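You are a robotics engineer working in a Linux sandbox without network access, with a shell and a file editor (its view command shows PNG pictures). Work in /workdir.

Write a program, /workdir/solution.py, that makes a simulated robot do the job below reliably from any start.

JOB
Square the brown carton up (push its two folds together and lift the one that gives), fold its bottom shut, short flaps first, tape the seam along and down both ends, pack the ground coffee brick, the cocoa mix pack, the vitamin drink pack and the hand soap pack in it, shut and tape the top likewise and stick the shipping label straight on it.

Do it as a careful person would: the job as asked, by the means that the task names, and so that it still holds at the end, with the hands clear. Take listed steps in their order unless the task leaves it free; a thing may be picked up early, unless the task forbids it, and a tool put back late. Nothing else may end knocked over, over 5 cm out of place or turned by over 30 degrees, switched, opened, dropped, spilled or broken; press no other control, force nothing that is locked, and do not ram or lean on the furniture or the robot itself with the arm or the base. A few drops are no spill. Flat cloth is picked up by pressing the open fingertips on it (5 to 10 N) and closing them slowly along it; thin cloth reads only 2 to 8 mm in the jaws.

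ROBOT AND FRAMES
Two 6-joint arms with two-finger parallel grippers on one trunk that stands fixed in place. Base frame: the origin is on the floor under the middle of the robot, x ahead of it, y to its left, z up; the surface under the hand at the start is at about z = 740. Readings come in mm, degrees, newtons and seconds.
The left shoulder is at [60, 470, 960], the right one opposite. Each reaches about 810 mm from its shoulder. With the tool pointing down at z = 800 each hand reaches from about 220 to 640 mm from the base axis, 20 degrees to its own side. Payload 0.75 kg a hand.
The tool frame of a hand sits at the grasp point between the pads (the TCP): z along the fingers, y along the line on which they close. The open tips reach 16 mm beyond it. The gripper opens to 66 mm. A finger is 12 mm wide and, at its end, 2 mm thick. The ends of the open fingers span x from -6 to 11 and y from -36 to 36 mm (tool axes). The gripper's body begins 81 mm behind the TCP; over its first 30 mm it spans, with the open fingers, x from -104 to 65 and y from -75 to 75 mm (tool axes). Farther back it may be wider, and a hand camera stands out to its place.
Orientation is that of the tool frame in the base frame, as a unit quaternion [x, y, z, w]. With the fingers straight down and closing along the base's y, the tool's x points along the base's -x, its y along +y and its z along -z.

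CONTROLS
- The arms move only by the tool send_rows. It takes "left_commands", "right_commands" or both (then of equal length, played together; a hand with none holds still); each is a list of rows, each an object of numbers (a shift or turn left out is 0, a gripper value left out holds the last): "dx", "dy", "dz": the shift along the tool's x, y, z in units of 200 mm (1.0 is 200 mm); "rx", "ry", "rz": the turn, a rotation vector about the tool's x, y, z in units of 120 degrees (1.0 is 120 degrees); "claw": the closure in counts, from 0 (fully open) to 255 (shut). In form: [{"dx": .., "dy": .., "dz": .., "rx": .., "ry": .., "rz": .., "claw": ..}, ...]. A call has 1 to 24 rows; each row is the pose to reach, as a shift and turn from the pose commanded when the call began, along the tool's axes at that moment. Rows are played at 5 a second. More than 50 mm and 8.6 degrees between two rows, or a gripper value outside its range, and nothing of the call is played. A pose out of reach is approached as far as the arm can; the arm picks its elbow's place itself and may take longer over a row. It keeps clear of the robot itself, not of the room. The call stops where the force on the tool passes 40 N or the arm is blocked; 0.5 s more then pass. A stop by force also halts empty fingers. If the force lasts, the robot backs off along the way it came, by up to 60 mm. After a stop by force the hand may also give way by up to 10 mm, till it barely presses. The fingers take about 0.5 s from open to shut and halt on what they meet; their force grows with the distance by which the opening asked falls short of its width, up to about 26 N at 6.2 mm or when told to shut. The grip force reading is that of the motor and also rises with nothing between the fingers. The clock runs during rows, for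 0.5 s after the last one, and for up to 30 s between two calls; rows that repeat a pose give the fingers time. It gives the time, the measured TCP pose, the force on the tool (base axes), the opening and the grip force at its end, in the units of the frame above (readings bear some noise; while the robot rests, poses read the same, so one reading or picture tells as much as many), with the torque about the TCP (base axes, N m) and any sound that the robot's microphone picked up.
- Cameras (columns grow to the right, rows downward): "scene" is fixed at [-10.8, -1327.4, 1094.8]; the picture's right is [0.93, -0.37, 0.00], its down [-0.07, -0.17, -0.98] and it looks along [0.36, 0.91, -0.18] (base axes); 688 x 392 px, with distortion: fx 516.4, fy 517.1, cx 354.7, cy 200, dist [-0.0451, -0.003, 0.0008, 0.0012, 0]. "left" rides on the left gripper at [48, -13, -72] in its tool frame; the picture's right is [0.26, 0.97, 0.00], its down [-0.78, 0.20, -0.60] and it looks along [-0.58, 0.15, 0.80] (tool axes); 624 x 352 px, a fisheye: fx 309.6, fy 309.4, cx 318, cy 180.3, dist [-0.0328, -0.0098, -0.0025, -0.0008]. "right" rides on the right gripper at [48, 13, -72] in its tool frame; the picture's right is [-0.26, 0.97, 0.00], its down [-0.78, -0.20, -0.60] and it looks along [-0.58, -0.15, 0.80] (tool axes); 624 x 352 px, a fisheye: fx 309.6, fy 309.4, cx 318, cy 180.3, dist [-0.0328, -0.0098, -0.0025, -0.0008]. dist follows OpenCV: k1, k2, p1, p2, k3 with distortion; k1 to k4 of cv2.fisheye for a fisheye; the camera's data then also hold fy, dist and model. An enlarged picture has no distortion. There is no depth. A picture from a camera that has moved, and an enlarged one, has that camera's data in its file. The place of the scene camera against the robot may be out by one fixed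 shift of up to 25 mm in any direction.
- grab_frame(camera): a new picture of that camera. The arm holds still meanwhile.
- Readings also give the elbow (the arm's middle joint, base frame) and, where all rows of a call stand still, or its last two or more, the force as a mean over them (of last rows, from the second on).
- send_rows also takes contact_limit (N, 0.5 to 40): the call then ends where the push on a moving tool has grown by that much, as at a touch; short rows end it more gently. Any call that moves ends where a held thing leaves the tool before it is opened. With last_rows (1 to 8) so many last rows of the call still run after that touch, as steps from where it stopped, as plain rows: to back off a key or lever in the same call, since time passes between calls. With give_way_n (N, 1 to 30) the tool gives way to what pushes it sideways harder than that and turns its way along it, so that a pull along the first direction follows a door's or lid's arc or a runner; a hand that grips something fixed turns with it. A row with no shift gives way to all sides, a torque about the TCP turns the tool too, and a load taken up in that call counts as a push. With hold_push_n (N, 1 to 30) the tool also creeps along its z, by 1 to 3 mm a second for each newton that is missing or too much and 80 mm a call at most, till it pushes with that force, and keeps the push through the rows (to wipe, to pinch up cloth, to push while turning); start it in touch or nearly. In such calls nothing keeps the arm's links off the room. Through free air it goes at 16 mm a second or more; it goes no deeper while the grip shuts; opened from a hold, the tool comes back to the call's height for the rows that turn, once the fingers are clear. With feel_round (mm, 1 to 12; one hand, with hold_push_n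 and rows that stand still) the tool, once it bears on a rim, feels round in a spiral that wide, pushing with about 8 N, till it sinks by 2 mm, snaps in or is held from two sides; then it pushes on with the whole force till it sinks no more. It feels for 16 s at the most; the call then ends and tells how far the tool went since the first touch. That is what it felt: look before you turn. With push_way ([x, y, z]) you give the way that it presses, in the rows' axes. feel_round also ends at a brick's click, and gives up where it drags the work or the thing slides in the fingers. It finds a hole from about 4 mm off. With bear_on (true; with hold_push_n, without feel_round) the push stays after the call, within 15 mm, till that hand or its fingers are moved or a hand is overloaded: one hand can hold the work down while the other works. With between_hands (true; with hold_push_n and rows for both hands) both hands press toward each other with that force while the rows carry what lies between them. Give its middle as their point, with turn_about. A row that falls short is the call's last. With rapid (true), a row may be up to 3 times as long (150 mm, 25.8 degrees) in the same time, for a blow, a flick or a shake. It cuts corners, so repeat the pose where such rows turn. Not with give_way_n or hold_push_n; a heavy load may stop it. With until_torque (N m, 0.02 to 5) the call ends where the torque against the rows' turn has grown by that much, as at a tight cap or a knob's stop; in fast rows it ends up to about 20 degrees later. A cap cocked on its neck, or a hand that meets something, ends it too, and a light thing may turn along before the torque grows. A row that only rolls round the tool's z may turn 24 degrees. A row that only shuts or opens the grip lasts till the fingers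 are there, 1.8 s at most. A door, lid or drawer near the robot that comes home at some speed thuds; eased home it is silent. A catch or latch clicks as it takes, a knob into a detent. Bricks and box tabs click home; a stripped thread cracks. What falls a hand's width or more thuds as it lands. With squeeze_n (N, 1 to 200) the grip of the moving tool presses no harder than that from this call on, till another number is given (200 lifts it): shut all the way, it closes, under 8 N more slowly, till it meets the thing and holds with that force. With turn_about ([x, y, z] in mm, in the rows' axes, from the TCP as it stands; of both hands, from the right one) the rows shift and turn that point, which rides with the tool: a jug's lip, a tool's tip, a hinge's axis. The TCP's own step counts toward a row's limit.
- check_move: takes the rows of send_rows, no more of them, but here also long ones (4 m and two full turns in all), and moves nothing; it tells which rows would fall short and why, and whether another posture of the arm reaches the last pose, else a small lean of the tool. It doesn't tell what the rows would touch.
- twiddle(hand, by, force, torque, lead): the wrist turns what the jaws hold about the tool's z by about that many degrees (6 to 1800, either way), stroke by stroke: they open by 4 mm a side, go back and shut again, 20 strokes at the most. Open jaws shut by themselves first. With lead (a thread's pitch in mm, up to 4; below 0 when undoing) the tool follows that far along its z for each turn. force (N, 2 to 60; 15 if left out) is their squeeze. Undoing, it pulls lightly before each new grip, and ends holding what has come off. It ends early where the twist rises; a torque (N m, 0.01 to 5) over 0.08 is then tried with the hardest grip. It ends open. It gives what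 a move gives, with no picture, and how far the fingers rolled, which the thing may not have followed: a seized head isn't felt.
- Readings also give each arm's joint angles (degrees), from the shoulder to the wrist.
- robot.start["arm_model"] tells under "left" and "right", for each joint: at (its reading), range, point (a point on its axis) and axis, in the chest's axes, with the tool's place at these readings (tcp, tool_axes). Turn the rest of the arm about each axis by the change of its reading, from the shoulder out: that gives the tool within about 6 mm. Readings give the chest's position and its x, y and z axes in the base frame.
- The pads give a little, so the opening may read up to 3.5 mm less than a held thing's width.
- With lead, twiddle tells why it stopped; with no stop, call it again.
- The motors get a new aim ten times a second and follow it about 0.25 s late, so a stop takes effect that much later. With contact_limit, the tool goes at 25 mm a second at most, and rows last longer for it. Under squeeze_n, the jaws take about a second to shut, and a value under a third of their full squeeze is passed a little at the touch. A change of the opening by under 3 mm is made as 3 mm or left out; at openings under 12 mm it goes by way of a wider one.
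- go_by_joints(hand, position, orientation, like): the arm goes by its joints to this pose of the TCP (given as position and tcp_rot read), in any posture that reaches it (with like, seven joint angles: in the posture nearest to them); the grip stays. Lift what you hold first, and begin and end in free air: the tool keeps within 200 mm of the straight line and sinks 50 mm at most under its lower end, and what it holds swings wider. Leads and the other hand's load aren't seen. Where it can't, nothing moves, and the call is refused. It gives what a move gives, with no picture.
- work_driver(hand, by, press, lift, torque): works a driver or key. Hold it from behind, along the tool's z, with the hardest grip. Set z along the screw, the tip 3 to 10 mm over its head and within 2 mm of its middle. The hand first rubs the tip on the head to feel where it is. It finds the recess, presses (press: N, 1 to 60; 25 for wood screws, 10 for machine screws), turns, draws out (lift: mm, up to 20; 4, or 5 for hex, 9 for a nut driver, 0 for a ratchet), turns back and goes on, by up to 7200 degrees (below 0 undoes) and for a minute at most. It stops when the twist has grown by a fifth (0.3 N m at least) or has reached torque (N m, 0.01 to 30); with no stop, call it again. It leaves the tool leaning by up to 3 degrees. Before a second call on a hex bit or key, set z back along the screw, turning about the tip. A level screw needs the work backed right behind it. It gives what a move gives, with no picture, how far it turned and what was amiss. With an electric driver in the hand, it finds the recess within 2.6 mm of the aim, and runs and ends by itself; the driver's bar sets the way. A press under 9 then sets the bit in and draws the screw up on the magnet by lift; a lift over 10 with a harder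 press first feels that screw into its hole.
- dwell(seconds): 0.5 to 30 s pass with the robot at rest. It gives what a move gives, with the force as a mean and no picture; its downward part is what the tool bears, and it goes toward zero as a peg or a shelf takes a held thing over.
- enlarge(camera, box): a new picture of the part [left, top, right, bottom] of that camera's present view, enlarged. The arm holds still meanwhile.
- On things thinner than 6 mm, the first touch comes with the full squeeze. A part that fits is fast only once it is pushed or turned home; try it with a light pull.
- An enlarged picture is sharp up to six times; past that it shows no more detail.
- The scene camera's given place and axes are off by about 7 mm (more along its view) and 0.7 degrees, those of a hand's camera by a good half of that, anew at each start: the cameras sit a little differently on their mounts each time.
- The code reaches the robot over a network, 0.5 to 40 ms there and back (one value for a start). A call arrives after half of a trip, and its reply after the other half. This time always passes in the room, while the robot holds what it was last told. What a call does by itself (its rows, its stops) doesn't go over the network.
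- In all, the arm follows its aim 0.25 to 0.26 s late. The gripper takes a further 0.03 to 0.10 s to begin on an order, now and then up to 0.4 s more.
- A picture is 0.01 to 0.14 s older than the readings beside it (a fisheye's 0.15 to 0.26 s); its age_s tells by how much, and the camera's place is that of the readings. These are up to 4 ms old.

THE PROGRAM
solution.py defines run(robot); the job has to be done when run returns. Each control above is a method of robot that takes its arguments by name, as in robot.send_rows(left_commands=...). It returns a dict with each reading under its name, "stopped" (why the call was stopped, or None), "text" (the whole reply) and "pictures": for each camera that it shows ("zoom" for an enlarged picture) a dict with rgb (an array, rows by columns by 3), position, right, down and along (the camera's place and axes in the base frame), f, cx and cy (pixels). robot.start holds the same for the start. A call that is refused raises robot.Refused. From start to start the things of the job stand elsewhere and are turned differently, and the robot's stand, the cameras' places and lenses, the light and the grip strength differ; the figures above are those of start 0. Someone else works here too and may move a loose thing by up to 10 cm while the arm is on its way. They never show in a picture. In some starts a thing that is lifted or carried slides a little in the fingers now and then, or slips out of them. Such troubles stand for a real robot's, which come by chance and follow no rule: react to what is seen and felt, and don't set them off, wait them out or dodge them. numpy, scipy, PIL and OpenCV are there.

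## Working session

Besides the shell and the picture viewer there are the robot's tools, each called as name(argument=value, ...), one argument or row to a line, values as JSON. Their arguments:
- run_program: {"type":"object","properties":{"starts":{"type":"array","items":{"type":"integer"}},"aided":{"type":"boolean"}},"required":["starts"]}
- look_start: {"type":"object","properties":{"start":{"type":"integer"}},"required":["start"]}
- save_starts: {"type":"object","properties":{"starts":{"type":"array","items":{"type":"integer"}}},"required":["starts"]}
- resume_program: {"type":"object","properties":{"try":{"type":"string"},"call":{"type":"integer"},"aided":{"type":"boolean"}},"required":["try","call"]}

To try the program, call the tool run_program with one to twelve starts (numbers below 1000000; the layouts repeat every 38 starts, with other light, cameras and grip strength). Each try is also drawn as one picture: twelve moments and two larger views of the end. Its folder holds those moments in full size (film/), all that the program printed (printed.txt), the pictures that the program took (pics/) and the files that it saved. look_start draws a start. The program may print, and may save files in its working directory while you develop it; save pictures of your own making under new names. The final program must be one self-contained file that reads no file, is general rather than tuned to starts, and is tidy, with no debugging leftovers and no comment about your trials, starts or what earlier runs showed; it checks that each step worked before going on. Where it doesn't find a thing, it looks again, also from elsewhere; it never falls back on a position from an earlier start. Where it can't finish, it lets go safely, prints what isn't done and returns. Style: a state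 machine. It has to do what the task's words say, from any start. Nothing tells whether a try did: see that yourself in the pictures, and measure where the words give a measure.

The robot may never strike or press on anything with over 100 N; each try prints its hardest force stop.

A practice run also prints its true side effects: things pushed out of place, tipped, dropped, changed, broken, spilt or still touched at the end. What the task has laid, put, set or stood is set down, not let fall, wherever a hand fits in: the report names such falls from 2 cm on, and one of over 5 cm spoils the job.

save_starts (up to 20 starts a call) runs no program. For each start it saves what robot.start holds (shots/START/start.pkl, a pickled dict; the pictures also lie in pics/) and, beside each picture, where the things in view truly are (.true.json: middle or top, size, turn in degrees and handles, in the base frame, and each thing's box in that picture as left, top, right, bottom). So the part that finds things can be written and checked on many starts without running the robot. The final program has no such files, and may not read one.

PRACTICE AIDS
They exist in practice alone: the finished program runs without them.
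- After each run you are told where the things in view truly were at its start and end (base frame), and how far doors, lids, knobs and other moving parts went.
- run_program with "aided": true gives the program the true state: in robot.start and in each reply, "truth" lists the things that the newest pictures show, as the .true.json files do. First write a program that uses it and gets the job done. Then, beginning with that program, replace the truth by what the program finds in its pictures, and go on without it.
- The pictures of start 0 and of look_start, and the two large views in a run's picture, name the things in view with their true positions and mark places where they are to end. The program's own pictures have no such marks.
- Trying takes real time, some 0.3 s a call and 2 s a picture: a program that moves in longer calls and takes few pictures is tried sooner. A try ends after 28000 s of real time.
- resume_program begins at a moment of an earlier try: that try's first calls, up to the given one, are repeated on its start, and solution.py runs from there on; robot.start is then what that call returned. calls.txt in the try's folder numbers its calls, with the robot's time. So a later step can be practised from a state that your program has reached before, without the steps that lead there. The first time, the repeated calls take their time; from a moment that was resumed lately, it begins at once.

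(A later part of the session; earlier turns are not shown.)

```bash
cd /workdir && cat src/f_job.py src/g_plan.py
```

```text
# ---------------------------------------------------------------------------------------------
# What the robot knows of its workplace, and how it looks about
# ---------------------------------------------------------------------------------------------

# Joint angles (left, right) from which the hands' cameras look over the table, with well varied wrists.
SURVEY = (((14, 10, 110, 46, 37, 152), (49, 36, 64, 8, 73, 136)),
          ((52, 35, 67, -8, 71, 103), (-11, 9, 111, 36, 55, 132)),
          ((43, 41, 59, 29, 96, -8), (-38, 27, 99, 50, 107, 11)),
          ((2, -16, 147, 71, 57, -27), (42, 7, 109, 37, 50, 17)),
          ((74, 34, 81, -67, 93, -102), (47, 19, 104, -58, 92, -82)),
          ((65, 17, 97, -53, 23, -106), (37, -33, 160, -86, 37, -17)),
          ((17, 37, 65, 64, 102, 57), (36, 30, 73, 37, 82, 0)),
          ((15, 5, 85, 0, 85, 15), (-8, 0, 85, 0, 80, -8)))
FITS = 0.45     # the share of a silhouette that has to lie on edges
REST = vec(12, 0, 88, 0, 88, 12)
PLATFORM = 182, 835     # the front and top of what the arms are mounted on
FURNITURE = [box(np.eye(4), (-400, 1500), (-1500, 1500), (TABLE - 200, TABLE)),
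             box(np.eye(4), (-400, PLATFORM[0]), (-700, 700), (775, PLATFORM[1]))]


class Workplace:
    """The things on the table, and the means to get about between them and to measure them."""

    def __init__(self, robot):
        self.rig = Rig(robot)
        self.carton, self.gun, self.feeder = Carton(), Gun(), Feeder()
        self.packs = [Pack("ground coffee brick", "yellow", (100, 52, 40), (1, -1)),
                      Pack("cocoa mix pack", "purple", (95, 52, 36), (-1, 1)),
                      Pack("vitamin drink pack", "orange", (85, 45, 30), (1, 1)),
                      Pack("hand soap pack", "green", (70, 45, 30), (-1, -1))]
        self.near_edge = self.left_edge = None
        self.leaflet, self.seen = [], set()

    def things(self):
        return [self.carton, self.gun, self.feeder] + [pack for pack in self.packs if not pack.packed()]

    def obstacles(self, *ignored):
        ignored += tuple(arm.held.thing for arm in self.rig.arms.values() if arm.held)
        return FURNITURE + self.leaflet + [b for thing in self.things() if thing in self.seen and thing not in ignored
                                           for b in thing.boxes()]

    def approach(self, side, ways, opening=None, step=36):
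        """Travels to the beginning of the handiest of some ways, and returns that way."""
        options = [(*found, way) for way in ways if (found := self.rig[side].posture_for(way))]
        trouble = Trouble(f"the {side} arm cannot reach {ways[0][-1][:3, 3].round() if ways else 'its work'}")
        for _, q, way in sorted(options, key=lambda option: option[0])[:4]:
            try:
                self.rig.travel(side, q, self.obstacles(), opening, step)
                return way
            except Stopped:
                raise
            except Trouble as failure:
                trouble = failure
        raise trouble

    def rest(self, *sides):
        for side in sides:
            self.rig.travel(side, REST, self.obstacles())

    def gaze(self, side, points, offsets):
        """Brings a hand's camera to one of the offsets from some points, with as many of them in view as can be."""
        arm, mount = self.rig[side], nominal_mount(side)
        body, obstacles = skin(arm.body(OPEN), 40), self.obstacles() + self.rig[other(side)].boxes()
        fingers, options = finger_boxes(inv(mount), OPEN, 4), []
        for offset, roll, tilt in itertools.product(offsets, range(0, 360, 30), (-14, -4)):
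            camera = pose(points.mean(0) + offset, aim(-offset, rot(Z, roll) @ X) @ rot(X, tilt))
            local, M = at(inv(camera), points), camera @ inv(mount)
            shown = (np.abs(np.arctan2(local[:, :2], local[:, 2:])) < (0.9, 0.55)).all(1) & ~hidden(0 * Z, local, fingers)
            if reach(side, M) < 575 and clearance(at(M, body), obstacles, 30) > 25 and arm.posture_for([M]):
                options.append((shown.mean(), M))
        most = max((share for share, _ in options), default=0)
        self.approach(side, [[M] for share, M in options if share > most - 0.1], OPEN)

    def look(self, *sides):
        self.rig.call("dwell", seconds=0.5)
        return [View(self.rig.picture(side), self.rig, side) for side in sides]

    def measure(self, thing, views, radii=(12, 7, 4, 3), **options):
        """Fits a thing to the views. Returns the share of its silhouette that lies on their edges."""
        screens = [b for o in self.things() if o.name != thing.name and o in self.seen for b in o.boxes()]
        on_edges, in_view = fit(views, [thing], radii, screens, **options).get(thing, (0, 0))
        self.support = on_edges, in_view #DEV
        return on_edges / max(in_view, 25)

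    def locate(self, thing, side):
        """Looks for a thing that lies on the table: where it was last seen, then from higher up and round about."""
        last, middle = thing.values.copy(), thing.middle()
        height = 300 if thing is self.carton else 220
        for aside, more in ((0 * X, 0), (0 * X, 110), (110 * Y, 60), (-110 * Y, 60), (-110 * X, 60), (110 * X, 60)):
            target = middle + aside
            home = toward_shoulder(side, target)
            self.gaze(side, thing.landmarks() + aside, [(height + more) * unit(Z + slant * home) for slant in (0.15, 0.5, 0.9)])
            views = self.look(side)
            match = find(thing, views, area_round(target, 340 if thing is self.carton else 260), self.backdrop())
            if abs(wrap(thing.values[2] - last[2])) > 90 and thing.period == 180:
                thing.values = thing.reversed().values
            if match > 0.4 and self.measure(thing, views) > FITS:
                self.seen.add(thing)
                thing.sure = True
                return
            thing.values = last.copy()
        raise Trouble(f"the {thing.name} is not to be seen")

    def inspect(self, *guesses):
        """Measures the opened carton's place and folds from two sides. Guesses are other shapes that it may have."""
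        carton, results = self.carton, []
        home = toward_shoulder(RIGHT, carton.mouth()[:3, 3])
        for distance, slants in ((390, (0.7, 0.5)), (450, (0.3, 0.5, 1))):
            views = []
            for asides in ((20, 35), (-20, -35)):
                self.gaze(RIGHT, carton.landmarks(), [distance * unit(Z + slant * rot(Z, aside) @ home)
                                                      for aside in asides for slant in slants])
                views += self.look(RIGHT)
            for moved in (False, True):
                for shape in (carton, *guesses):
                    twin = shape.changed(search(shape, views) if moved else shape.values)
                    share = self.measure(twin, views, (30, 20, 12, 7, 4, 3), plain=0.15)
                    results.append((share - 0.05 * (shape is not carton), twin))
                share, twin = max(results, key=lambda result: result[0])
                if share > (FITS if moved else FITS + 0.15):
                    carton.values, carton.stance = twin.values, twin.stance
                    self.share = share #DEV
                    return
        raise Trouble("the carton is not to be seen as it should be")

    def tape_gaps(self):
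        """The stretches of the tape's track on which the right camera finds a gap."""
        carton, gaps = self.carton, []
        stretches = {"far end": ([(114, 0, z) for z in (-10, -27, -43)], ((80, 120), [-190], (40, 90, 140))),
                     "near end": ([(-114, 0, z) for z in (-10, -27, -43)], ((-90, -140), [-170], (90, 140, 190))),
                     "seam": ([(along, 0, 2) for along in range(-99, 100, 18)], ((-60, 0), (-100, -160), [300]))}
        for name, (track, offsets) in stretches.items():
            mouth, twin = carton.mouth(), carton.changed(carton.values)
            face = np.concatenate([at(mouth, np.add(track, (0, aside, 0))) for aside in (-55, 0, 55)])
            self.gaze(RIGHT, face, [mouth[:3, :3] @ offset for offset in itertools.product(*offsets)])
            views = self.look(RIGHT)
            self.measure(twin, views, plain=0.15)
            if not tape_shows(views[0], at(twin.mouth(), track), mouth[:3, 1]).all():
                gaps.append(name)
        return gaps

    def look_inside(self):
        """Notes which packs show on the open carton's floor."""
        carton = self.carton
        floor = at(carton.frame(), list(itertools.product(range(-100, 101, 5), range(-65, 66, 5), [40])))
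        self.gaze(RIGHT, floor[::13], [vec(x, y, 320) for x in (0, -30) for y in (0, -30)])
        view = self.look(RIGHT)[0]
        pixels = view.project(floor[view.sees(floor, carton.boxes())])
        print("   inside", [round(25 * sample(view.tint(pack.tint), pixels).sum() / pack.size[0] / pack.size[1], 2) for pack in self.packs]) #DEV
        for pack in self.packs:
            inside = 25 * sample(view.tint(pack.tint), pixels).sum() > 0.2 * pack.size[0] * pack.size[1]
            pack.floor = TABLE + Carton.FLOOR * inside

    def backdrop(self):
        return self.leaflet + [box(pose((740, 0, TABLE)), (0, 500), span(2000), span(100))]

    def survey(self):
        """Finds everything, and learns the errors of the arms and cameras from how the views agree."""
        rig, carton, views = self.rig, self.carton, []
        for postures in SURVEY:
            rig.swing({side: [vec(*q)] for side, q in zip(SIDES, postures)})
            views += self.look(*SIDES)
        for side in SIDES:
            rig[side].card = card_chroma([view for view in views if view.arm.side == side])
        if find(carton, views, WHOLE_TABLE) < 0.3:
            raise Trouble("the carton is not to be seen")
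        fit(views, [carton], (40, 30, 20, 12, 7, 4), calibrate=True)
        carton.values = max((carton, carton.reversed()), key=lambda twin: slit_darkness(twin, views)).values
        self.near_edge, self.left_edge, self.leaflet = table_limits(views)
        self.seen, taken = {carton}, self.backdrop()
        for thing in self.things()[1:]:
            if find(thing, views, WHOLE_TABLE, taken) > 0.25:
                self.seen.add(thing)
                taken += grown(thing.boxes(), 15)
        self.feeder.values[2] = wrap(self.feeder.values[2], 180)
        fit(views, [thing for thing in self.things() if thing in self.seen - {self.gun}], (12, 8, 5, 3, 3), calibrate=True)
        for thing in self.things():
            side = RIGHT if thing is self.gun else LEFT
            thing.sure = thing in self.seen
            if not thing.sure:
                thing.values[:2] = SHOULDER[side][:2] + (400, -200 if side == LEFT else -100)
            if not thing.sure or thing is self.gun:
                self.locate(thing, side)


# ---------------------------------------------------------------------------------------------
# Where on the table each piece of work is done
# ---------------------------------------------------------------------------------------------

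def squaring_ways(carton):
    return [(LEFT, fixed_fold_stop(carton, wall)) for wall in (2, 90)] + \
           [(RIGHT, rising_fold_push(carton, wall)) for wall in (2, 60, 100, 135)]


def closing_ways(carton):
    ways = [(side, long_flap_pinch(carton, side, angle)) for side in SIDES for angle in (0, -75)]
    ways += [(RIGHT, short_flap_pinch(carton, flap, 8)) for flap in (Carton.FAR, Carton.NEAR)]
    ways += [(side, long_flap_push(carton, side, 90)) for side in SIDES]
    ways += [(LEFT, short_flaps_hold(carton)[-1]), (LEFT, seam_span(carton, 3)), (LEFT, side_hold(carton, 3))]
    return ways + [(RIGHT, gun_at(carton, *place) @ GUN_GRIP) for place in ((125, 13, 85), (-135, -50, 34))]


def footprint(carton, margin=0):
    """A box round a lying carton's outline or a standing carton's walls."""
    x = (-110, 260) if carton.lies() else span(228)
    y = span(254 if carton.lies() else 158)
    return box(carton.frame(), (x[0] - margin, x[1] + margin), (y[0] - margin, y[1] + margin), (0, 60))


class Planner(Workplace):
    """Chooses the spots for the work, and where the packs wait meanwhile."""

    def __init__(self, robot):
        super().__init__(robot)
        self.squaring_spot = self.closing_spot = self.packing_spot = None

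    def fixtures(self):
        return FURNITURE[1:] + self.leaflet + self.feeder.boxes() + self.gun.boxes()

    def awkwardness(self, ways, shapes, room=30):
        """By how many mm the hands have to stretch, and they or the carton's shapes come too near to what stands fast."""
        fixtures, hand = self.fixtures(), skin(hand_boxes(np.eye(4), SHUT), 60)
        stretch = sum(max(0, reach(side, M) - 545) for side, M in ways)
        cramp = sum(max(0, 20 - clearance(at(M, hand), fixtures, 20)) for _, M in ways)
        return stretch + 2 * cramp + 3 * sum(max(0, room - clearance(skin([shape], 30), fixtures, room)) for shape in shapes)

    def overhang(self, carton, margin):
        return max(0, self.near_edge + margin - skin([footprint(carton)], 500)[:, 0].min())

    def choose_spots(self):
        def best(preferred, xs, ys, yaws, cost):
            return min((vec(*spot) for spot in itertools.product(xs, ys, yaws)),
                       key=lambda spot: cost(spot) + 0.15 * norm((spot - preferred) * (1, 1, 3)))

        def for_squaring(spot):
            carton = self.carton.moved(spot, "flat")
            leaning = box(carton.frame(), (-190, -110), span(254), (45, 110))
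            return self.awkwardness(squaring_ways(carton), [footprint(carton), leaning]) + self.overhang(carton, -50)

        def for_closing(spot):
            tall, low = (self.carton.moved(spot, stance, 90, [0] * 4) for stance in ("upturned", "upright"))
            roller = box(low.frame(), (110, 160), span(60), (30, 100))
            clamps = [(side, half_turn_way(tall, side)[i]) for side in SIDES for i in (2, -3)]
            return self.awkwardness(closing_ways(tall) + closing_ways(low) + clamps, [footprint(low), roller]) / 2 + \
                3 * self.overhang(low, 5) + 2 * max(0, PLATFORM[0] + 75 - at(low.frame(), -114 * X)[0])

        def for_packing(spot):
            carton, pack = self.carton.moved(spot, "upright", 90, [0] * 4), self.packs[0]
            ways = [(LEFT, M) for M in packing_way(carton, pack, pack_grip(pack, 0, 15, 0))[1:]]
            ways += [(side, long_flap_pinch(carton, side, -75)) for side in SIDES]
            return self.awkwardness(ways, [footprint(carton)]) / 2 + 3 * self.overhang(carton, -25)

        self.packing_spot = best((335, -30, -25), range(315, 410, 15), range(-60, 60, 15), (-45, -32, -20), for_packing)
        self.squaring_spot = best((370, -125, -90), range(320, 410, 15), range(-155, -90, 15), (-100, -90, -80), for_squaring)
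        self.closing_spot = best((375, -65, -18), range(330, 410, 15), range(-140, -40, 15), (-32, -25, -18, -11), for_closing)

    def slide_plan(self):
        """The places of the flat carton on its way to the squaring spot; it is turned where there is room for that."""
        carton, goal = self.carton, self.carton.moved(self.squaring_spot)
        yaw, turn = carton.values[2], wrap(goal.values[2] - carton.values[2])
        if abs(turn) < 9:
            return [carton, carton.centred(goal.middle(), yaw)]

        def plan(middle):
            return [carton] + [carton.centred(middle, yaw + share * turn) for share in np.linspace(0, 1, 2 + int(abs(turn) / 15))]

        def cost(middle):
            presses = [(side, top_press(side, middle + SIGN[side] * 95 * Y, 32)) for side in SIDES]
            return self.awkwardness(presses, [footprint(stage) for stage in plan(middle)[1:]], 25) + \
                0.05 * norm(middle - goal.middle()) + max(0, self.near_edge + 90 - middle[0])

        return plan(min((vec(x, y, TABLE) for x in range(310, 450, 15) for y in range(-275, -150, 15)), key=cost)) + [goal]

    def work_zones(self):
        """Boxes in which no pack may lie."""
        stages = [stage.frame() for stage in self.slide_plan()]
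        zones = [footprint(self.carton.moved((*M[:2, 3], yaw_of(M))), 22) for M in dense(stages, 50, 15)[1:]]
        M = flat_pose(*self.squaring_spot)
        zones += [box(M, (-185, -110), span(290), (0, 60)), box(M, (-300, -110), span(110), (0, 60))]
        zones += [box(flat_pose(*self.closing_spot), span(110), (0, 255), (0, 60))]
        return zones + [footprint(self.carton.moved(spot, "upright"), 75) for spot in (self.closing_spot, self.packing_spot)]

    def gaps(self, pack, spots, *groups):
        """For each group of boxes, how far from them the pack would lie at each spot; last, how far within the table."""
        outline = skin(pack.boxes(vec(0, 0, 0)), 35)
        outline = outline[outline[:, 2] == outline[:, 2].max()]
        turned = {yaw: outline @ rot(Z, yaw).T for yaw in set(spots[:, 2])}
        points = np.array([turned[yaw] + (x, y, 0) for x, y, yaw in spots])
        edges = np.minimum(points[..., 0].min(1) - self.near_edge, self.left_edge - points[..., 1].max(1))
        return [np.min([distances(points, *b).min(1) for b in boxes], 0) for boxes in groups] + [edges]

    def neighbours(self, pack):
        return [b for thing in self.packs + [self.carton] if thing is not pack for b in thing.boxes()]

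    def spot_costs(self, pack, spots):
        """How bad the spots are for a pack that the left hand is to take later."""
        neighbours, fixtures, edges = self.gaps(pack, spots, self.neighbours(pack), self.fixtures())
        stretch = np.linalg.norm(spots[:, :2] - SHOULDER[LEFT][:2], axis=1)
        lacks = np.array([22 - edges, 26 - neighbours, 60 - fixtures, stretch - 520, 260 - stretch])
        return np.where((edges > 2) & (neighbours > 10), (4, 3, 2, 1, 1) @ np.maximum(lacks, 0), math.inf)

    def parking_places(self, pack):
        """Places (x, y, yaw) outside of the work zones, the best first."""
        spots = np.array(list(itertools.product(np.arange(self.near_edge + 35, 690, 15.0),
                                                np.arange(60, self.left_edge - 30, 15.0), range(0, 180, 30))))
        room = self.gaps(pack, spots, self.work_zones())[0]
        costs = self.spot_costs(pack, spots) - 0.3 * np.minimum(room, 110) + 20 * np.maximum(-room, 0)
        return [spots[i] for i in np.argsort(costs)[:25] if costs[i] < math.inf]

    def pose_cost(self, side, M, opening, *ignored):
        """How awkward it is for a hand to come down to this pose; infinite where it cannot."""
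        found = self.rig[side].posture_for([backed(M, 50), M]) if reach(side, M) < 585 else None
        room = found and clearance(at(M, skin(hand_boxes(np.eye(4), opening), 12)), self.obstacles(*ignored)[1:], 25)
        return found[0] + 4 * (25 - room) if found and room > 2 else math.inf

    def grip_cost(self, pack, spot, grip):
        return self.pose_cost(LEFT, pack.frame(spot) @ grip, pack.opening, pack)

    def next_to_park(self, waiting):
        """The pack, grip and place for the handiest move out of the work zones; None if there is none."""
        takes = [(self.grip_cost(pack, pack.values, grip) + abs(lean) + abs(offset), pack, grip)
                 for pack in waiting for flip in (0, 180) for lean in (0, 18, -18, 30, -35) for offset in (0, 14, -14)
                 for grip in [pack_grip(pack, flip, lean, offset)]]
        places = {}
        for cost, pack, grip in sorted(takes, key=lambda take: take[0])[:12]:
            if cost < math.inf:
                if pack not in places:
                    places[pack] = self.parking_places(pack)
                puts = [(self.grip_cost(pack, spot, grip) + 4 * rank, spot)
                        for rank, place in enumerate(places[pack]) for spot in (place, place + (0, 0, 180))]
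                cost, spot = min(puts, key=lambda put: put[0], default=(math.inf, None))
                if cost < math.inf:
                    return pack, grip, spot
        return None

    def packing_grip(self, pack):
        """The handiest grip on a pack of those with which the hand fits into the carton; None if there is none."""
        cost, grip = min(((self.grip_cost(pack, pack.values, grip) + 10 * rank, grip)
                          for rank, (lean, offset) in enumerate(((15, -4), (22, 4), (6, -16), (-3, -26)))
                          for grip in (pack_grip(pack, flip, lean, offset) for flip in (0, 180))), key=lambda take: take[0])
        return grip if cost < math.inf else None

    def nudge_plan(self, pack):
        """The hand and way that slide a pack, by its top, to where the left hand can take it better."""
        steps = np.array([length * rot(Z, angle)[:, 0] for angle in range(0, 360, 20) for length in (45, 80, 115, 150)])
        costs = self.spot_costs(pack, pack.values + steps) + 0.2 * np.linalg.norm(steps, axis=1)
        for share in (0.25, 0.5, 0.75):
            costs[self.gaps(pack, pack.values + share * steps, self.neighbours(pack) + self.fixtures())[0] < 6] = math.inf
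        for i in np.argsort(costs)[:12]:
            point, options = at(pack.frame(), pack.size[2] * Z) - 8 * unit(steps[i]), []
            for side, lean, azimuth in itertools.product(SIDES, (15, 35), (0, -50, 50, -100, 100)):
                M = top_press(side, point, lean, azimuth)
                way = [M, shift(M, steps[i])]
                options.append((sum(self.pose_cost(side, M, SHUT, pack) for M in way), side, way))
            cost, side, way = min(options, key=lambda option: option[0])
            if cost + costs[i] < math.inf:
                return side, way
        raise Trouble(f"no hand can get at the {pack.name}")

    def labelling_spot(self):
        """The nearest spot for the shut carton at which it is out of the left hand's way to the label."""
        here = self.carton.values[:3]
        hand = np.concatenate([at(M, skin(hand_boxes(np.eye(4), 40), 25)) for M in peeling_way(self.feeder)[:3]])

        def cost(step):
            carton = self.carton.moved(here + step)
            walls = box(carton.frame(), span(228), span(158), (0, 106))
            ways = [(LEFT, M) for M in sticking_way(carton.label_place())[::4]]
            return self.awkwardness(ways, [walls], 20) + 3 * self.overhang(carton, -25) + \
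                6 * (22 - clearance(hand, [walls], 22)) + 0.1 * norm(step) + 25 * step.any()

        return here + min((vec(x, y, 0) for x in range(-45, 46, 15) for y in range(-195, 46, 15)), key=cost)
```

```bash
cd /workdir && cat src/h_skills.py
```

```text
# ---------------------------------------------------------------------------------------------
# Handling
# ---------------------------------------------------------------------------------------------

class Worker(Planner):
    """The pieces of handwork that the job is made of."""

    def withdraw(self, sides, back=25, up=30, step=15):
        """Takes hands off what they touch."""
        for side in sides:
            self.rig[side].exert()
        self.rig.move({side: self.reachable(side, shift(backed(self.rig[side].goal(), back), up * Z)) for side in sides}, step)

    def reachable(self, side, M):
        """M, or, if the arm would be stretched there, a pose that is nearer to the shoulder."""
        return shift(M, max(0, reach(side, M) - 585) * 1.1 * toward_shoulder(side, M[:3, 3]))

    def free_hand(self, side):
        """After trouble: takes a hand out of the work. It keeps only a pack, the gun or the label."""
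        arm = self.rig[side]
        held = arm.held
        arm.exert()
        if held and arm.width < held.thing.grasp[0]:
            held.release()
        elif held and held.thing is self.carton:
            self.rig.move({side: shift(arm.goal(), (TABLE - skin(held.boxes(), 500)[:, 2].min()) * Z)}, 10)
            held.release()
        if not arm.held:
            self.rig.grip(side, arm.width + 20, 3, squeeze_n=FULL_SQUEEZE)
        if clearance(skin(arm.boxes()), self.obstacles()[1:] + self.rig[other(side)].boxes()) < 40 or arm.goal()[2, 3] < TABLE + 80:
            self.withdraw([side], *((0, 110) if arm.held else (55, 30)), step=10)

    def drag(self, options, force):
        """Presses the shut fingers on something and slides it along, each hand by the handiest of its ways."""
        rig = self.rig
        ways = {side: self.approach(side, [[shift(way[0], 25 * Z)] + way for way in options[side]], SHUT)[1:]
                for side in options}
        rig.settle(*ways)
        rig.move({side: way[0] for side, way in ways.items()}, 9)
        for side in ways:
            rig[side].exert(-force * Z, EDGE)
        rig.stay(ways)
        rig.move({side: way[1:] for side, way in ways.items()}, 13)
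        self.withdraw(ways, 0, 35)

    def nudge(self, pack):
        side, way = self.nudge_plan(pack)
        self.rest(other(side))
        self.drag({side: [way]}, 6)
        pack.values[:2] += (way[1] - way[0])[:2, 3]
        pack.sure = False
        if side == RIGHT:
            self.rest(RIGHT)

    def take(self, thing, grip):
        """Picks a pack or the gun up. Returns False if it no longer lies where it was seen."""
        rig, side, last = self.rig, thing.hand, thing.values.copy()
        self.approach(side, [[backed(thing.frame() @ grip, 50), thing.frame() @ grip]], thing.opening)
        thing.sure = False
        if self.measure(thing, self.look(side), (14, 8, 4, 3)) < FITS or norm(thing.values - last) > 12:
            thing.values = last
            return False
        M = thing.frame() @ grip
        rig.move({side: backed(M, 27)}, 15)
        rig.settle(side)
        rig.move({side: M}, 9)
        miss = at(inv(rig[side].tool()), M[:3, 3]) * (1, 0, 1)
        rig.grip(side, SHUT, squeeze_n=thing.squeeze)
        if not rig[side].grasps(thing):
            raise Trouble(f"the {thing.name} is not in the jaws")
        rig[side].held = Held(thing, rig[side], pose(miss) @ inv(grip))
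        rig.move({side: self.reachable(side, shift(M, 55 * Z))}, 10)
        return True

    def set_down(self, thing, M, height=55):
        """Lowers a thing in the hand till its frame is at M, and lets go of it."""
        rig, side = self.rig, thing.hand
        held = rig[side].held
        self.approach(side, [[shift(held.hand_for(M), height * Z), held.hand_for(M)]], step=28)
        rig.settle(side)
        if self.measure(held, self.look(side), (12, 7, 4, 3)) < FITS:
            held.values[:] = 0
        rig.move({side: shift(held.hand_for(M), 15 * Z)}, 15)
        rig.settle(side)
        rig.move({side: shift(held.hand_for(M), -Z)}, 6)
        held.release()
        rig.grip(side, thing.opening, 3, squeeze_n=FULL_SQUEEZE)
        self.withdraw([side], 50, 0)

    def meet_folds(self, wall, higher):
        """Brings the fingertips to the lying carton's two folds. At a flat one, the table tells the height."""
        rig, carton = self.rig, self.carton

        def hands(gap, height=0.0):
            return {LEFT: shift(fixed_fold_stop(carton, wall, gap), height * Z),
                    RIGHT: shift(rising_fold_push(carton, wall, gap), height * Z)}

        for side in SIDES:
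            later = [M for hand, M in squaring_ways(carton) if hand == side]
            self.approach(side, [[hands(16, 30)[side], hands(0)[side]] + later[1:]], SHUT)
        rig.move(hands(10, 7), 12)
        rig.settle(*SIDES)
        if carton.stance == "flat":
            for side in SIDES:
                rig[side].exert(-3 * Z, EDGE)
            rig.move({LEFT: hands(6)[LEFT], RIGHT: hands(6, -4.5)[RIGHT]}, 4)
            higher += rig[RIGHT].lag()[2] - 1.5
            rig[RIGHT].exert()
            rig.move({RIGHT: hands(5, higher)[RIGHT]}, 3)
            rig.settle(RIGHT, within=0.8, along=Z)
        rig.move({LEFT: hands(0)[LEFT], RIGHT: hands(0, higher)[RIGHT]}, 3)

    def push_open(self, first):
        """Pushes the folds together and lifts the one that gives, till the walls stand upright."""
        rig, carton = self.rig, self.carton

        def squeeze(wall, share=1.0):
            push = share * np.interp(wall, (7, 14, 25, 45, 90), (16, 13, 9, 5, 3)) * carton.frame()[:3, 0]
            rig[LEFT].exert(push - np.interp(wall, (25, 62), (3, 0)) * Z, EDGE)
            rig[RIGHT].exert(-push - np.interp(wall, (45, 90), (0, 8)) * Z, EDGE)

        def apart():
            return norm(at(rig[LEFT].tool(), EDGE) - at(rig[RIGHT].tool(), EDGE))

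        def go(*walls, step=7):
            rig.move({LEFT: [fixed_fold_stop(carton, wall) for wall in walls],
                      RIGHT: [rising_fold_push(carton, wall) for wall in walls]}, step)

        for share in (0.5, 1):
            squeeze(first, share)
            rig.stay(SIDES, 2)
        before = apart()
        for wall in (wall for wall in (7, 14, 25, 35, 45, 54, 62, 69, 75, 83, 90) if wall > first + 3):
            squeeze(wall)
            go(wall)
            if wall == 35 and first < 10 and apart() > before - 7:
                go(20, 4, step=12)
                raise Trouble("the carton did not open")
        carton.stance, carton.values[Carton.WALL] = "tube", 90

    def lean_over(self):
        """Leans the walls over as far as they go, so that they spring back to about square."""
        rig, carton = self.rig, self.carton
        rig[LEFT].exert()
        rig[RIGHT].exert(-10 * Z - 2 * carton.frame()[:3, 0], EDGE)
        rig.move({LEFT: fixed_fold_stop(carton, 90, 35), RIGHT: rising_fold_push(carton, 96)}, 12)
        self.rest(LEFT)
        rig.move({RIGHT: [rising_fold_push(carton, wall) for wall in (105, 115, 125, 137)]}, 11)
        rig[RIGHT].exert(-4 * Z, EDGE)
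        rig.move({RIGHT: [rising_fold_push(carton, wall) for wall in (125, 112, 100, 90)]}, 11)
        rig[RIGHT].exert()
        rig.move({RIGHT: [shift(rising_fold_push(carton, 85, gap), up * Z) for gap, up in ((3, 4), (14, 14), (30, 45))]}, 7)
        carton.values[Carton.WALL] = 84

    def pinch(self, poses):
        """Shuts the jaws on flaps, and moves the hands to where the flaps lie flat in the jaws."""
        self.rig.stay(poses, 2, dict.fromkeys(poses, SHUT), squeeze_n=FULL_SQUEEZE)
        self.rig.move(poses, 7)
        for side in poses:
            if not self.rig[side].grasps(self.carton):
                raise Trouble(f"the {side} hand has no flap in its jaws")

    def quarter_turn(self):
        """Lifts the lying tube by its upper bottom flap, and stands it on its top flaps."""
        rig, carton, arm = self.rig, self.carton, self.rig[RIGHT]
        standing = carton.moved(self.closing_spot, "upturned", flaps=(0, 0, 0, -8))
        pinches = [[flap_pinch(carton, Carton.LEFT_FLAP, angle, -20, 54 * Z, leant(-X, lean, -X)) for angle in (0, -20)]
                   for lean in (20, 10, 30)]
        way = self.approach(RIGHT, [[shift(backed(M, 48), 8 * Z), backed(M, 30), M, bent, shift(bent, 65 * Z)]
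                                    for M, bent in pinches], 50)
        end = standing.flap(Carton.RIGHT_FLAP, -10) @ inv(carton.flap(Carton.LEFT_FLAP, -20)) @ way[3]
        rig.move({RIGHT: way[1:3]}, 12)
        self.pinch({RIGHT: way[3]})
        carton.stance, carton.values = standing.stance, standing.values
        arm.held = Held(carton, arm, inv(end) @ carton.frame())
        rig.move({RIGHT: way[4]}, 12)
        self.approach(RIGHT, [[shift(end, 45 * Z), end]], step=24)
        rig.settle(RIGHT)
        rig.move({RIGHT: [shift(end, 15 * Z), shift(end, -2 * Z)]}, 7)
        rig.grip(RIGHT, 44, 3)
        arm.held = None
        self.withdraw([RIGHT], 60, 0)

    def spread_at(self, spot):
        """Takes the standing carton by both long flaps, draws it to a spot, trues it up and spreads those flaps."""
        rig, carton = self.rig, self.carton
        stages = [carton.moved(carton.values[:3] + share * (spot - carton.values[:3])) for share in np.linspace(0, 1, 5)]
        if carton.stance == "upturned":
            stages += [carton.moved(spot, wall=wall) for wall in (90 + 10 * np.sign(90 - carton.values[Carton.WALL]), 90)]
        ways = {}
        for side in SIDES:
            angle = min(carton.values[Carton.LONG_FLAP[side]], -14)
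            ways[side] = [long_flap_pinch(carton, side)] + [long_flap_pinch(stage, side, angle) for stage in stages]
            ways[side] += [long_flap_pinch(stages[-1], side, spread) for spread in (-45, -60, -75, -55, -36)]
            self.approach(side, [[backed(ways[side][0], 50)] + ways[side]], 44)
        rig.settle(*SIDES)
        rig.move({side: way[0] for side, way in ways.items()}, 12)
        self.pinch({side: way[1] for side, way in ways.items()})
        rig.move({side: way[2:] for side, way in ways.items()}, 12)
        carton.values = np.r_[stages[-1].values[:Carton.LEFT_FLAP], -35, -35]
        rig.stay(SIDES, 3, dict.fromkeys(SIDES, 40))
        self.withdraw(SIDES, 55, 0)

    def fold_short(self, flap):
        """Bends a short flap inward in the jaws, then presses it well past level so that it stays low."""
        rig, carton, arm = self.rig, self.carton, self.rig[RIGHT]
        first = max(carton.values[flap], 8)
        start = short_flap_pinch(carton, flap, carton.values[flap])
        bends = [short_flap_pinch(carton, flap, angle) for angle in np.linspace(first, 60, 4)]
        stages = np.array([(61, 58, 14), (61, 58, 14), (64, 57, 16), (68, 55, 20), (72, 51, 26), (76, 45, 33), (81, 37, 40),
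                           (87, 28, 46), (94, 19, 50), (102, 13, 50), (110, 8, 50), (117, 6, 50), (124, 5, 50), (124, 5, 50)])
        presses = [short_flap_press(carton, flap, *stage) for stage in stages]
        leaves = [shift(short_flap_press(carton, flap, bend, 5, 50), up * Z) for bend, up in ((100, 10), (90, 105))]
        self.approach(RIGHT, [[backed(start, 45), start] + bends + presses], 60)
        rig.move({RIGHT: start}, 12)
        self.pinch({RIGHT: bends[0]})
        rig.move({RIGHT: bends[1:]}, 8)
        arm.exert(-3 * Z, END)
        rig.play({RIGHT: arm.follow(presses, arm.goal_q)}, {RIGHT: list(stages[:, 2])})
        arm.exert()
        rig.move({RIGHT: leaves}, 15)
        carton.values[flap] = 75

    def fold_long(self, side):
        """Pushes a long flap down from outside, and keeps it down."""
        rig, carton, flap = self.rig, self.carton, Carton.LONG_FLAP[side]
        outward = SIGN[side] * carton.mouth()[:3, 1]
        way = [long_flap_push(carton, side, angle) for angle in np.linspace(carton.values[flap] - 6, 90, 9)]
        self.approach(side, [[shift(way[0], 30 * outward)] + way], SHUT)
        rig.move({side: way[:-3]}, 8)
        rig[side].exert(-4 * Z - 3 * outward, END)
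        rig.move({side: way[-3:-1]}, 6)
        rig[side].exert(-9 * Z, END)
        rig.move({side: way[-1]}, 5)
        print("   lag", side, rig[side].lag().round()) #DEV
        if rig[side].lag()[2] > 14:
            raise Trouble(f"the {side} long flap does not go down")
        carton.values[flap] = 90

    def hold_shorts(self):
        rig, carton = self.rig, self.carton
        way = self.approach(LEFT, [short_flaps_hold(carton)], OPEN)
        rig.move({LEFT: way[1]}, 14)
        for force, M in ((4, way[2]), (8, way[3])):
            rig[LEFT].exert(-force * Z, END)
            rig.move({LEFT: M}, 6)
        carton.values[[Carton.FAR, Carton.NEAR]] = 95

    def span_seam(self):
        """The left hand holds both long flaps down."""
        rig, carton = self.rig, self.carton
        way = self.approach(LEFT, [[seam_span(carton, height) for height in (75, 55, 3)]], OPEN)
        rig.move({LEFT: way[1]}, 12)
        rig[LEFT].exert(-14 * Z, END)
        rig.move({LEFT: way[2]}, 7)
        print("   lag span", rig[LEFT].lag().round()) #DEV
        if rig[LEFT].lag()[2] > 12:
            raise Trouble("the long flaps do not go down")
        carton.values[Carton.FAR:] = 90

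    def leave_flap(self, side):
        self.rig[side].exert()
        aside = (15 if side == LEFT else -70) * self.carton.mouth()[:3, 1]
        self.rig.move({side: shift(self.rig[side].goal(), aside + 75 * Z)}, 14)

    def roll(self, push, *places, step=8):
        """Moves the gun's roller through places (along, height, tilt) while it presses (along, up)."""
        arm, mouth = self.rig[RIGHT], self.carton.mouth()
        arm.exert(mouth[:3, :3] @ vec(push[0], 0, push[1]), arm.held.in_tool()[:3, 3])
        self.rig.move({RIGHT: [arm.held.hand_for(gun_at(self.carton, *place)) for place in places]}, step, 3)

    def aim_gun(self, place):
        """The gun pivots in the jaws. The left camera shows how far the roller is off the seam by that."""
        rig, held = self.rig, self.rig[RIGHT].held
        across = np.arange(-80.0, 81)
        band = np.stack(np.meshgrid(np.arange(-16, 5, 4), [-9], across, indexing="ij"), -1).reshape(6, -1, 3)
        for _ in range(5):
            self.roll((0, 0), place, step=10)
            rig.settle(RIGHT, within=3)
            view = self.look(LEFT)[0]
            profile = sample(view.tint("orange"), view.project(at(held.frame(), band))).mean(0)
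            match = np.convolve(profile, np.repeat((-1, 1, -1), (8, 48, 8)) / 48, "same")
            aside = across[match.argmax()] if match.max() > 0.3 else 0
            print("   aim", aside) #DEV
            held.values[4] += math.degrees(aside / norm(GUN_GRIP[:3, 3]))
            if match.max() > 0.5 and abs(aside) < 6:
                return
        raise Trouble("the gun's roller is not to be seen")

    def tape_far_end(self):
        """Draws the tape up the far wall and onto the flaps, which the left hand holds down."""
        rig, carton, held = self.rig, self.carton, self.rig[RIGHT].held
        twin = carton.changed(carton.values)
        self.measure(twin, self.look(LEFT), (20, 12, 7, 4, 3), plain=0.5)
        carton.values[:3] = twin.values[:3]
        held.values[4] = -8
        self.approach(RIGHT, [[held.hand_for(gun_at(carton, *place)) for place in TAPE_WAY]], step=24)
        self.aim_gun((140, 32, 85))
        self.roll((0, 0), (145, 0, 85), (145, -48, 85), step=15)
        rig.settle(RIGHT, within=3)
        self.roll((-4, 0), (114, -48, 85), step=6)
        self.roll((-4, 1), (114, -8, 85), step=5)
        self.roll((-2, 1), (118, 8, 85), (120, 30, 85), step=6)
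        self.aim_gun((98, 32, 84))
        self.roll((-1, -4), (92, 12, 83), (65, 10, 82), step=6)
        held.taken = held.taken @ pose((at(inv(carton.mouth()), held.frame()[:3, 3])[2] - 13) * X)

    def tape_near_end(self):
        """The left hand steps aside. The roller goes over the near edge, presses it, and goes down the wall."""
        rig, carton = self.rig, self.carton
        self.withdraw([LEFT], 25, 25)
        way = self.approach(LEFT, [[side_hold(carton, 30), side_hold(carton, 3)]], SHUT)
        rig[LEFT].exert(-14 * Z, END)
        rig.move({LEFT: way[1]}, 7)
        lowest = at(carton.mouth(), (-125, 0, -50))
        tilt = np.clip(math.degrees(math.atan2(PLATFORM[1] - lowest[2], lowest[0] - PLATFORM[0])), 27, 40)
        self.roll((-1, -4), (0, 9, 77), (-112, 9, 68), step=10)
        self.roll((-1, -2), (-128, 9, 66), step=4)
        self.roll((0, 0), (-142, 6, 62), (-140, -5, 42), step=7)
        self.roll((4, 0), (-121, -5, 40), step=6)
        self.roll((0, 0), (-138, -5, 40), (-138, -11, tilt), step=8)
        self.roll((6, 0), (-118, -11, tilt), step=6)
        self.roll((6, -1), (-118, -46, tilt), step=4)
        self.roll((4, 0), (-124, -50, 58), step=5)
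        self.roll((0, 0), (-140, -35, 58), (-150, 80, 50), step=15)
        self.withdraw([LEFT], 40, 30)

    def half_turn(self):
        """Both hands press on the long walls, lift the carton, roll it over and set it on its taped bottom."""
        rig, carton = self.rig, self.carton
        turned = carton.moved(carton.values[:3], "upright", 180 - carton.values[Carton.WALL], [0] * 4)
        ways = {side: half_turn_way(carton, side) for side in SIDES}

        def go(first, last, step):
            rig.move({side: way[first:last] for side, way in ways.items()}, step, 4.5)

        for side in SIDES:
            self.approach(side, [ways[side]], OPEN)
        go(1, 2, 10)
        rig.settle(*SIDES)
        for side in SIDES:
            rig[side].exert(-10 * SIGN[side] * carton.mouth()[:3, 1], TIP)
        go(2, 3, 2)
        go(3, -3, 10)
        go(-3, -2, 6)
        carton.stance, carton.values = turned.stance, turned.values
        for side in SIDES:
            rig[side].exert()
        go(-2, None, 10)

    def stow(self, pack):
        """Lowers the pack in the left hand into the carton, and lets go of it close over the floor."""
        rig, arm = self.rig, self.rig[LEFT]
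        held = arm.held
        self.approach(LEFT, [packing_way(self.carton, pack, inv(held.in_tool()))], step=28)
        rig.settle(LEFT)
        if self.measure(held, self.look(LEFT), (12, 7, 4, 3)) < FITS:
            held.values[:] = 0
        way = packing_way(self.carton, pack, inv(held.in_tool()))
        rig.move({LEFT: way[1]}, 14)
        rig.settle(LEFT)
        rig.move({LEFT: way[2:]}, 9)
        held.release()
        pack.floor = TABLE + Carton.FLOOR
        rig.grip(LEFT, pack.size[1] + 7, 3, squeeze_n=FULL_SQUEEZE)
        rig.move({LEFT: [backed(way[-1], 25)] + way[1::-1]}, 14)

    def peel_label(self):
        rig, arm, feeder = self.rig, self.rig[LEFT], self.feeder
        way = self.approach(LEFT, [peeling_way(feeder)], 40)
        rig.move({LEFT: way[1]}, 9)
        rig.settle(LEFT)
        rig.move({LEFT: way[2]}, 6)
        miss = at(inv(arm.tool()), way[2][:3, 3]) * (1, 0, 1)
        rig.grip(LEFT, SHUT, 3, squeeze_n=FULL_SQUEEZE)
        rig.move({LEFT: way[3:]}, 7)
        feeder.has_label = False
        arm.held = Held(Label(feeder.label_place(), (14, 6)), arm, pose(miss) @ inv(label_hand(np.eye(4), -40, 0, 0)))

    def lay_label(self):
        """Lays the label down. The right hand holds it while the finger under it is drawn out."""
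        rig, arm, place = self.rig, self.rig[LEFT], self.carton.label_place()
        arm.held.values *= (1, 0, 1, 0, 1, 0)
        way = [arm.held.hand_for(M @ inv(label_hand(np.eye(4), -40, 0, 0))) for M in sticking_way(place)]
        rig.move({LEFT: way[0]}, 10)
        rig.settle(LEFT)
        rig.move({LEFT: way[1:-1]}, 8)
        rig.settle(LEFT)
        rig.move({LEFT: way[-1]}, 4)
        arm.held = None
        self.dab_label([(30, 0)], 10)
        leaves = [shift(way[-1], place[:3, :3] @ vec(along, 0, up)) for along, up in ((-2, 7), (-30, 9), (-50, 25), (-70, 70))]
        rig.move({LEFT: leaves[0]}, 3, openings={LEFT: 14})
        rig.move({LEFT: leaves[1]}, 4)
        rig.move({LEFT: leaves[2:]}, 10)

    def dab_label(self, points, force):
        """The right hand presses on points of the label, one after the other, and stays on the last."""
        rig, place = self.rig, self.carton.label_place()
        presses = [label_press(place, *point) for point in points]
        if not rig[RIGHT].forces:
            self.approach(RIGHT, [[shift(presses[0], 30 * Z)] + presses], SHUT)
        for M in presses:
            rig[RIGHT].exert()
            rig.move({RIGHT: [shift(rig[RIGHT].goal(), 16 * Z), shift(M, 16 * Z), M]}, 12)
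            rig[RIGHT].exert(-force * Z, EDGE)
            rig.stay([RIGHT], 2)
```

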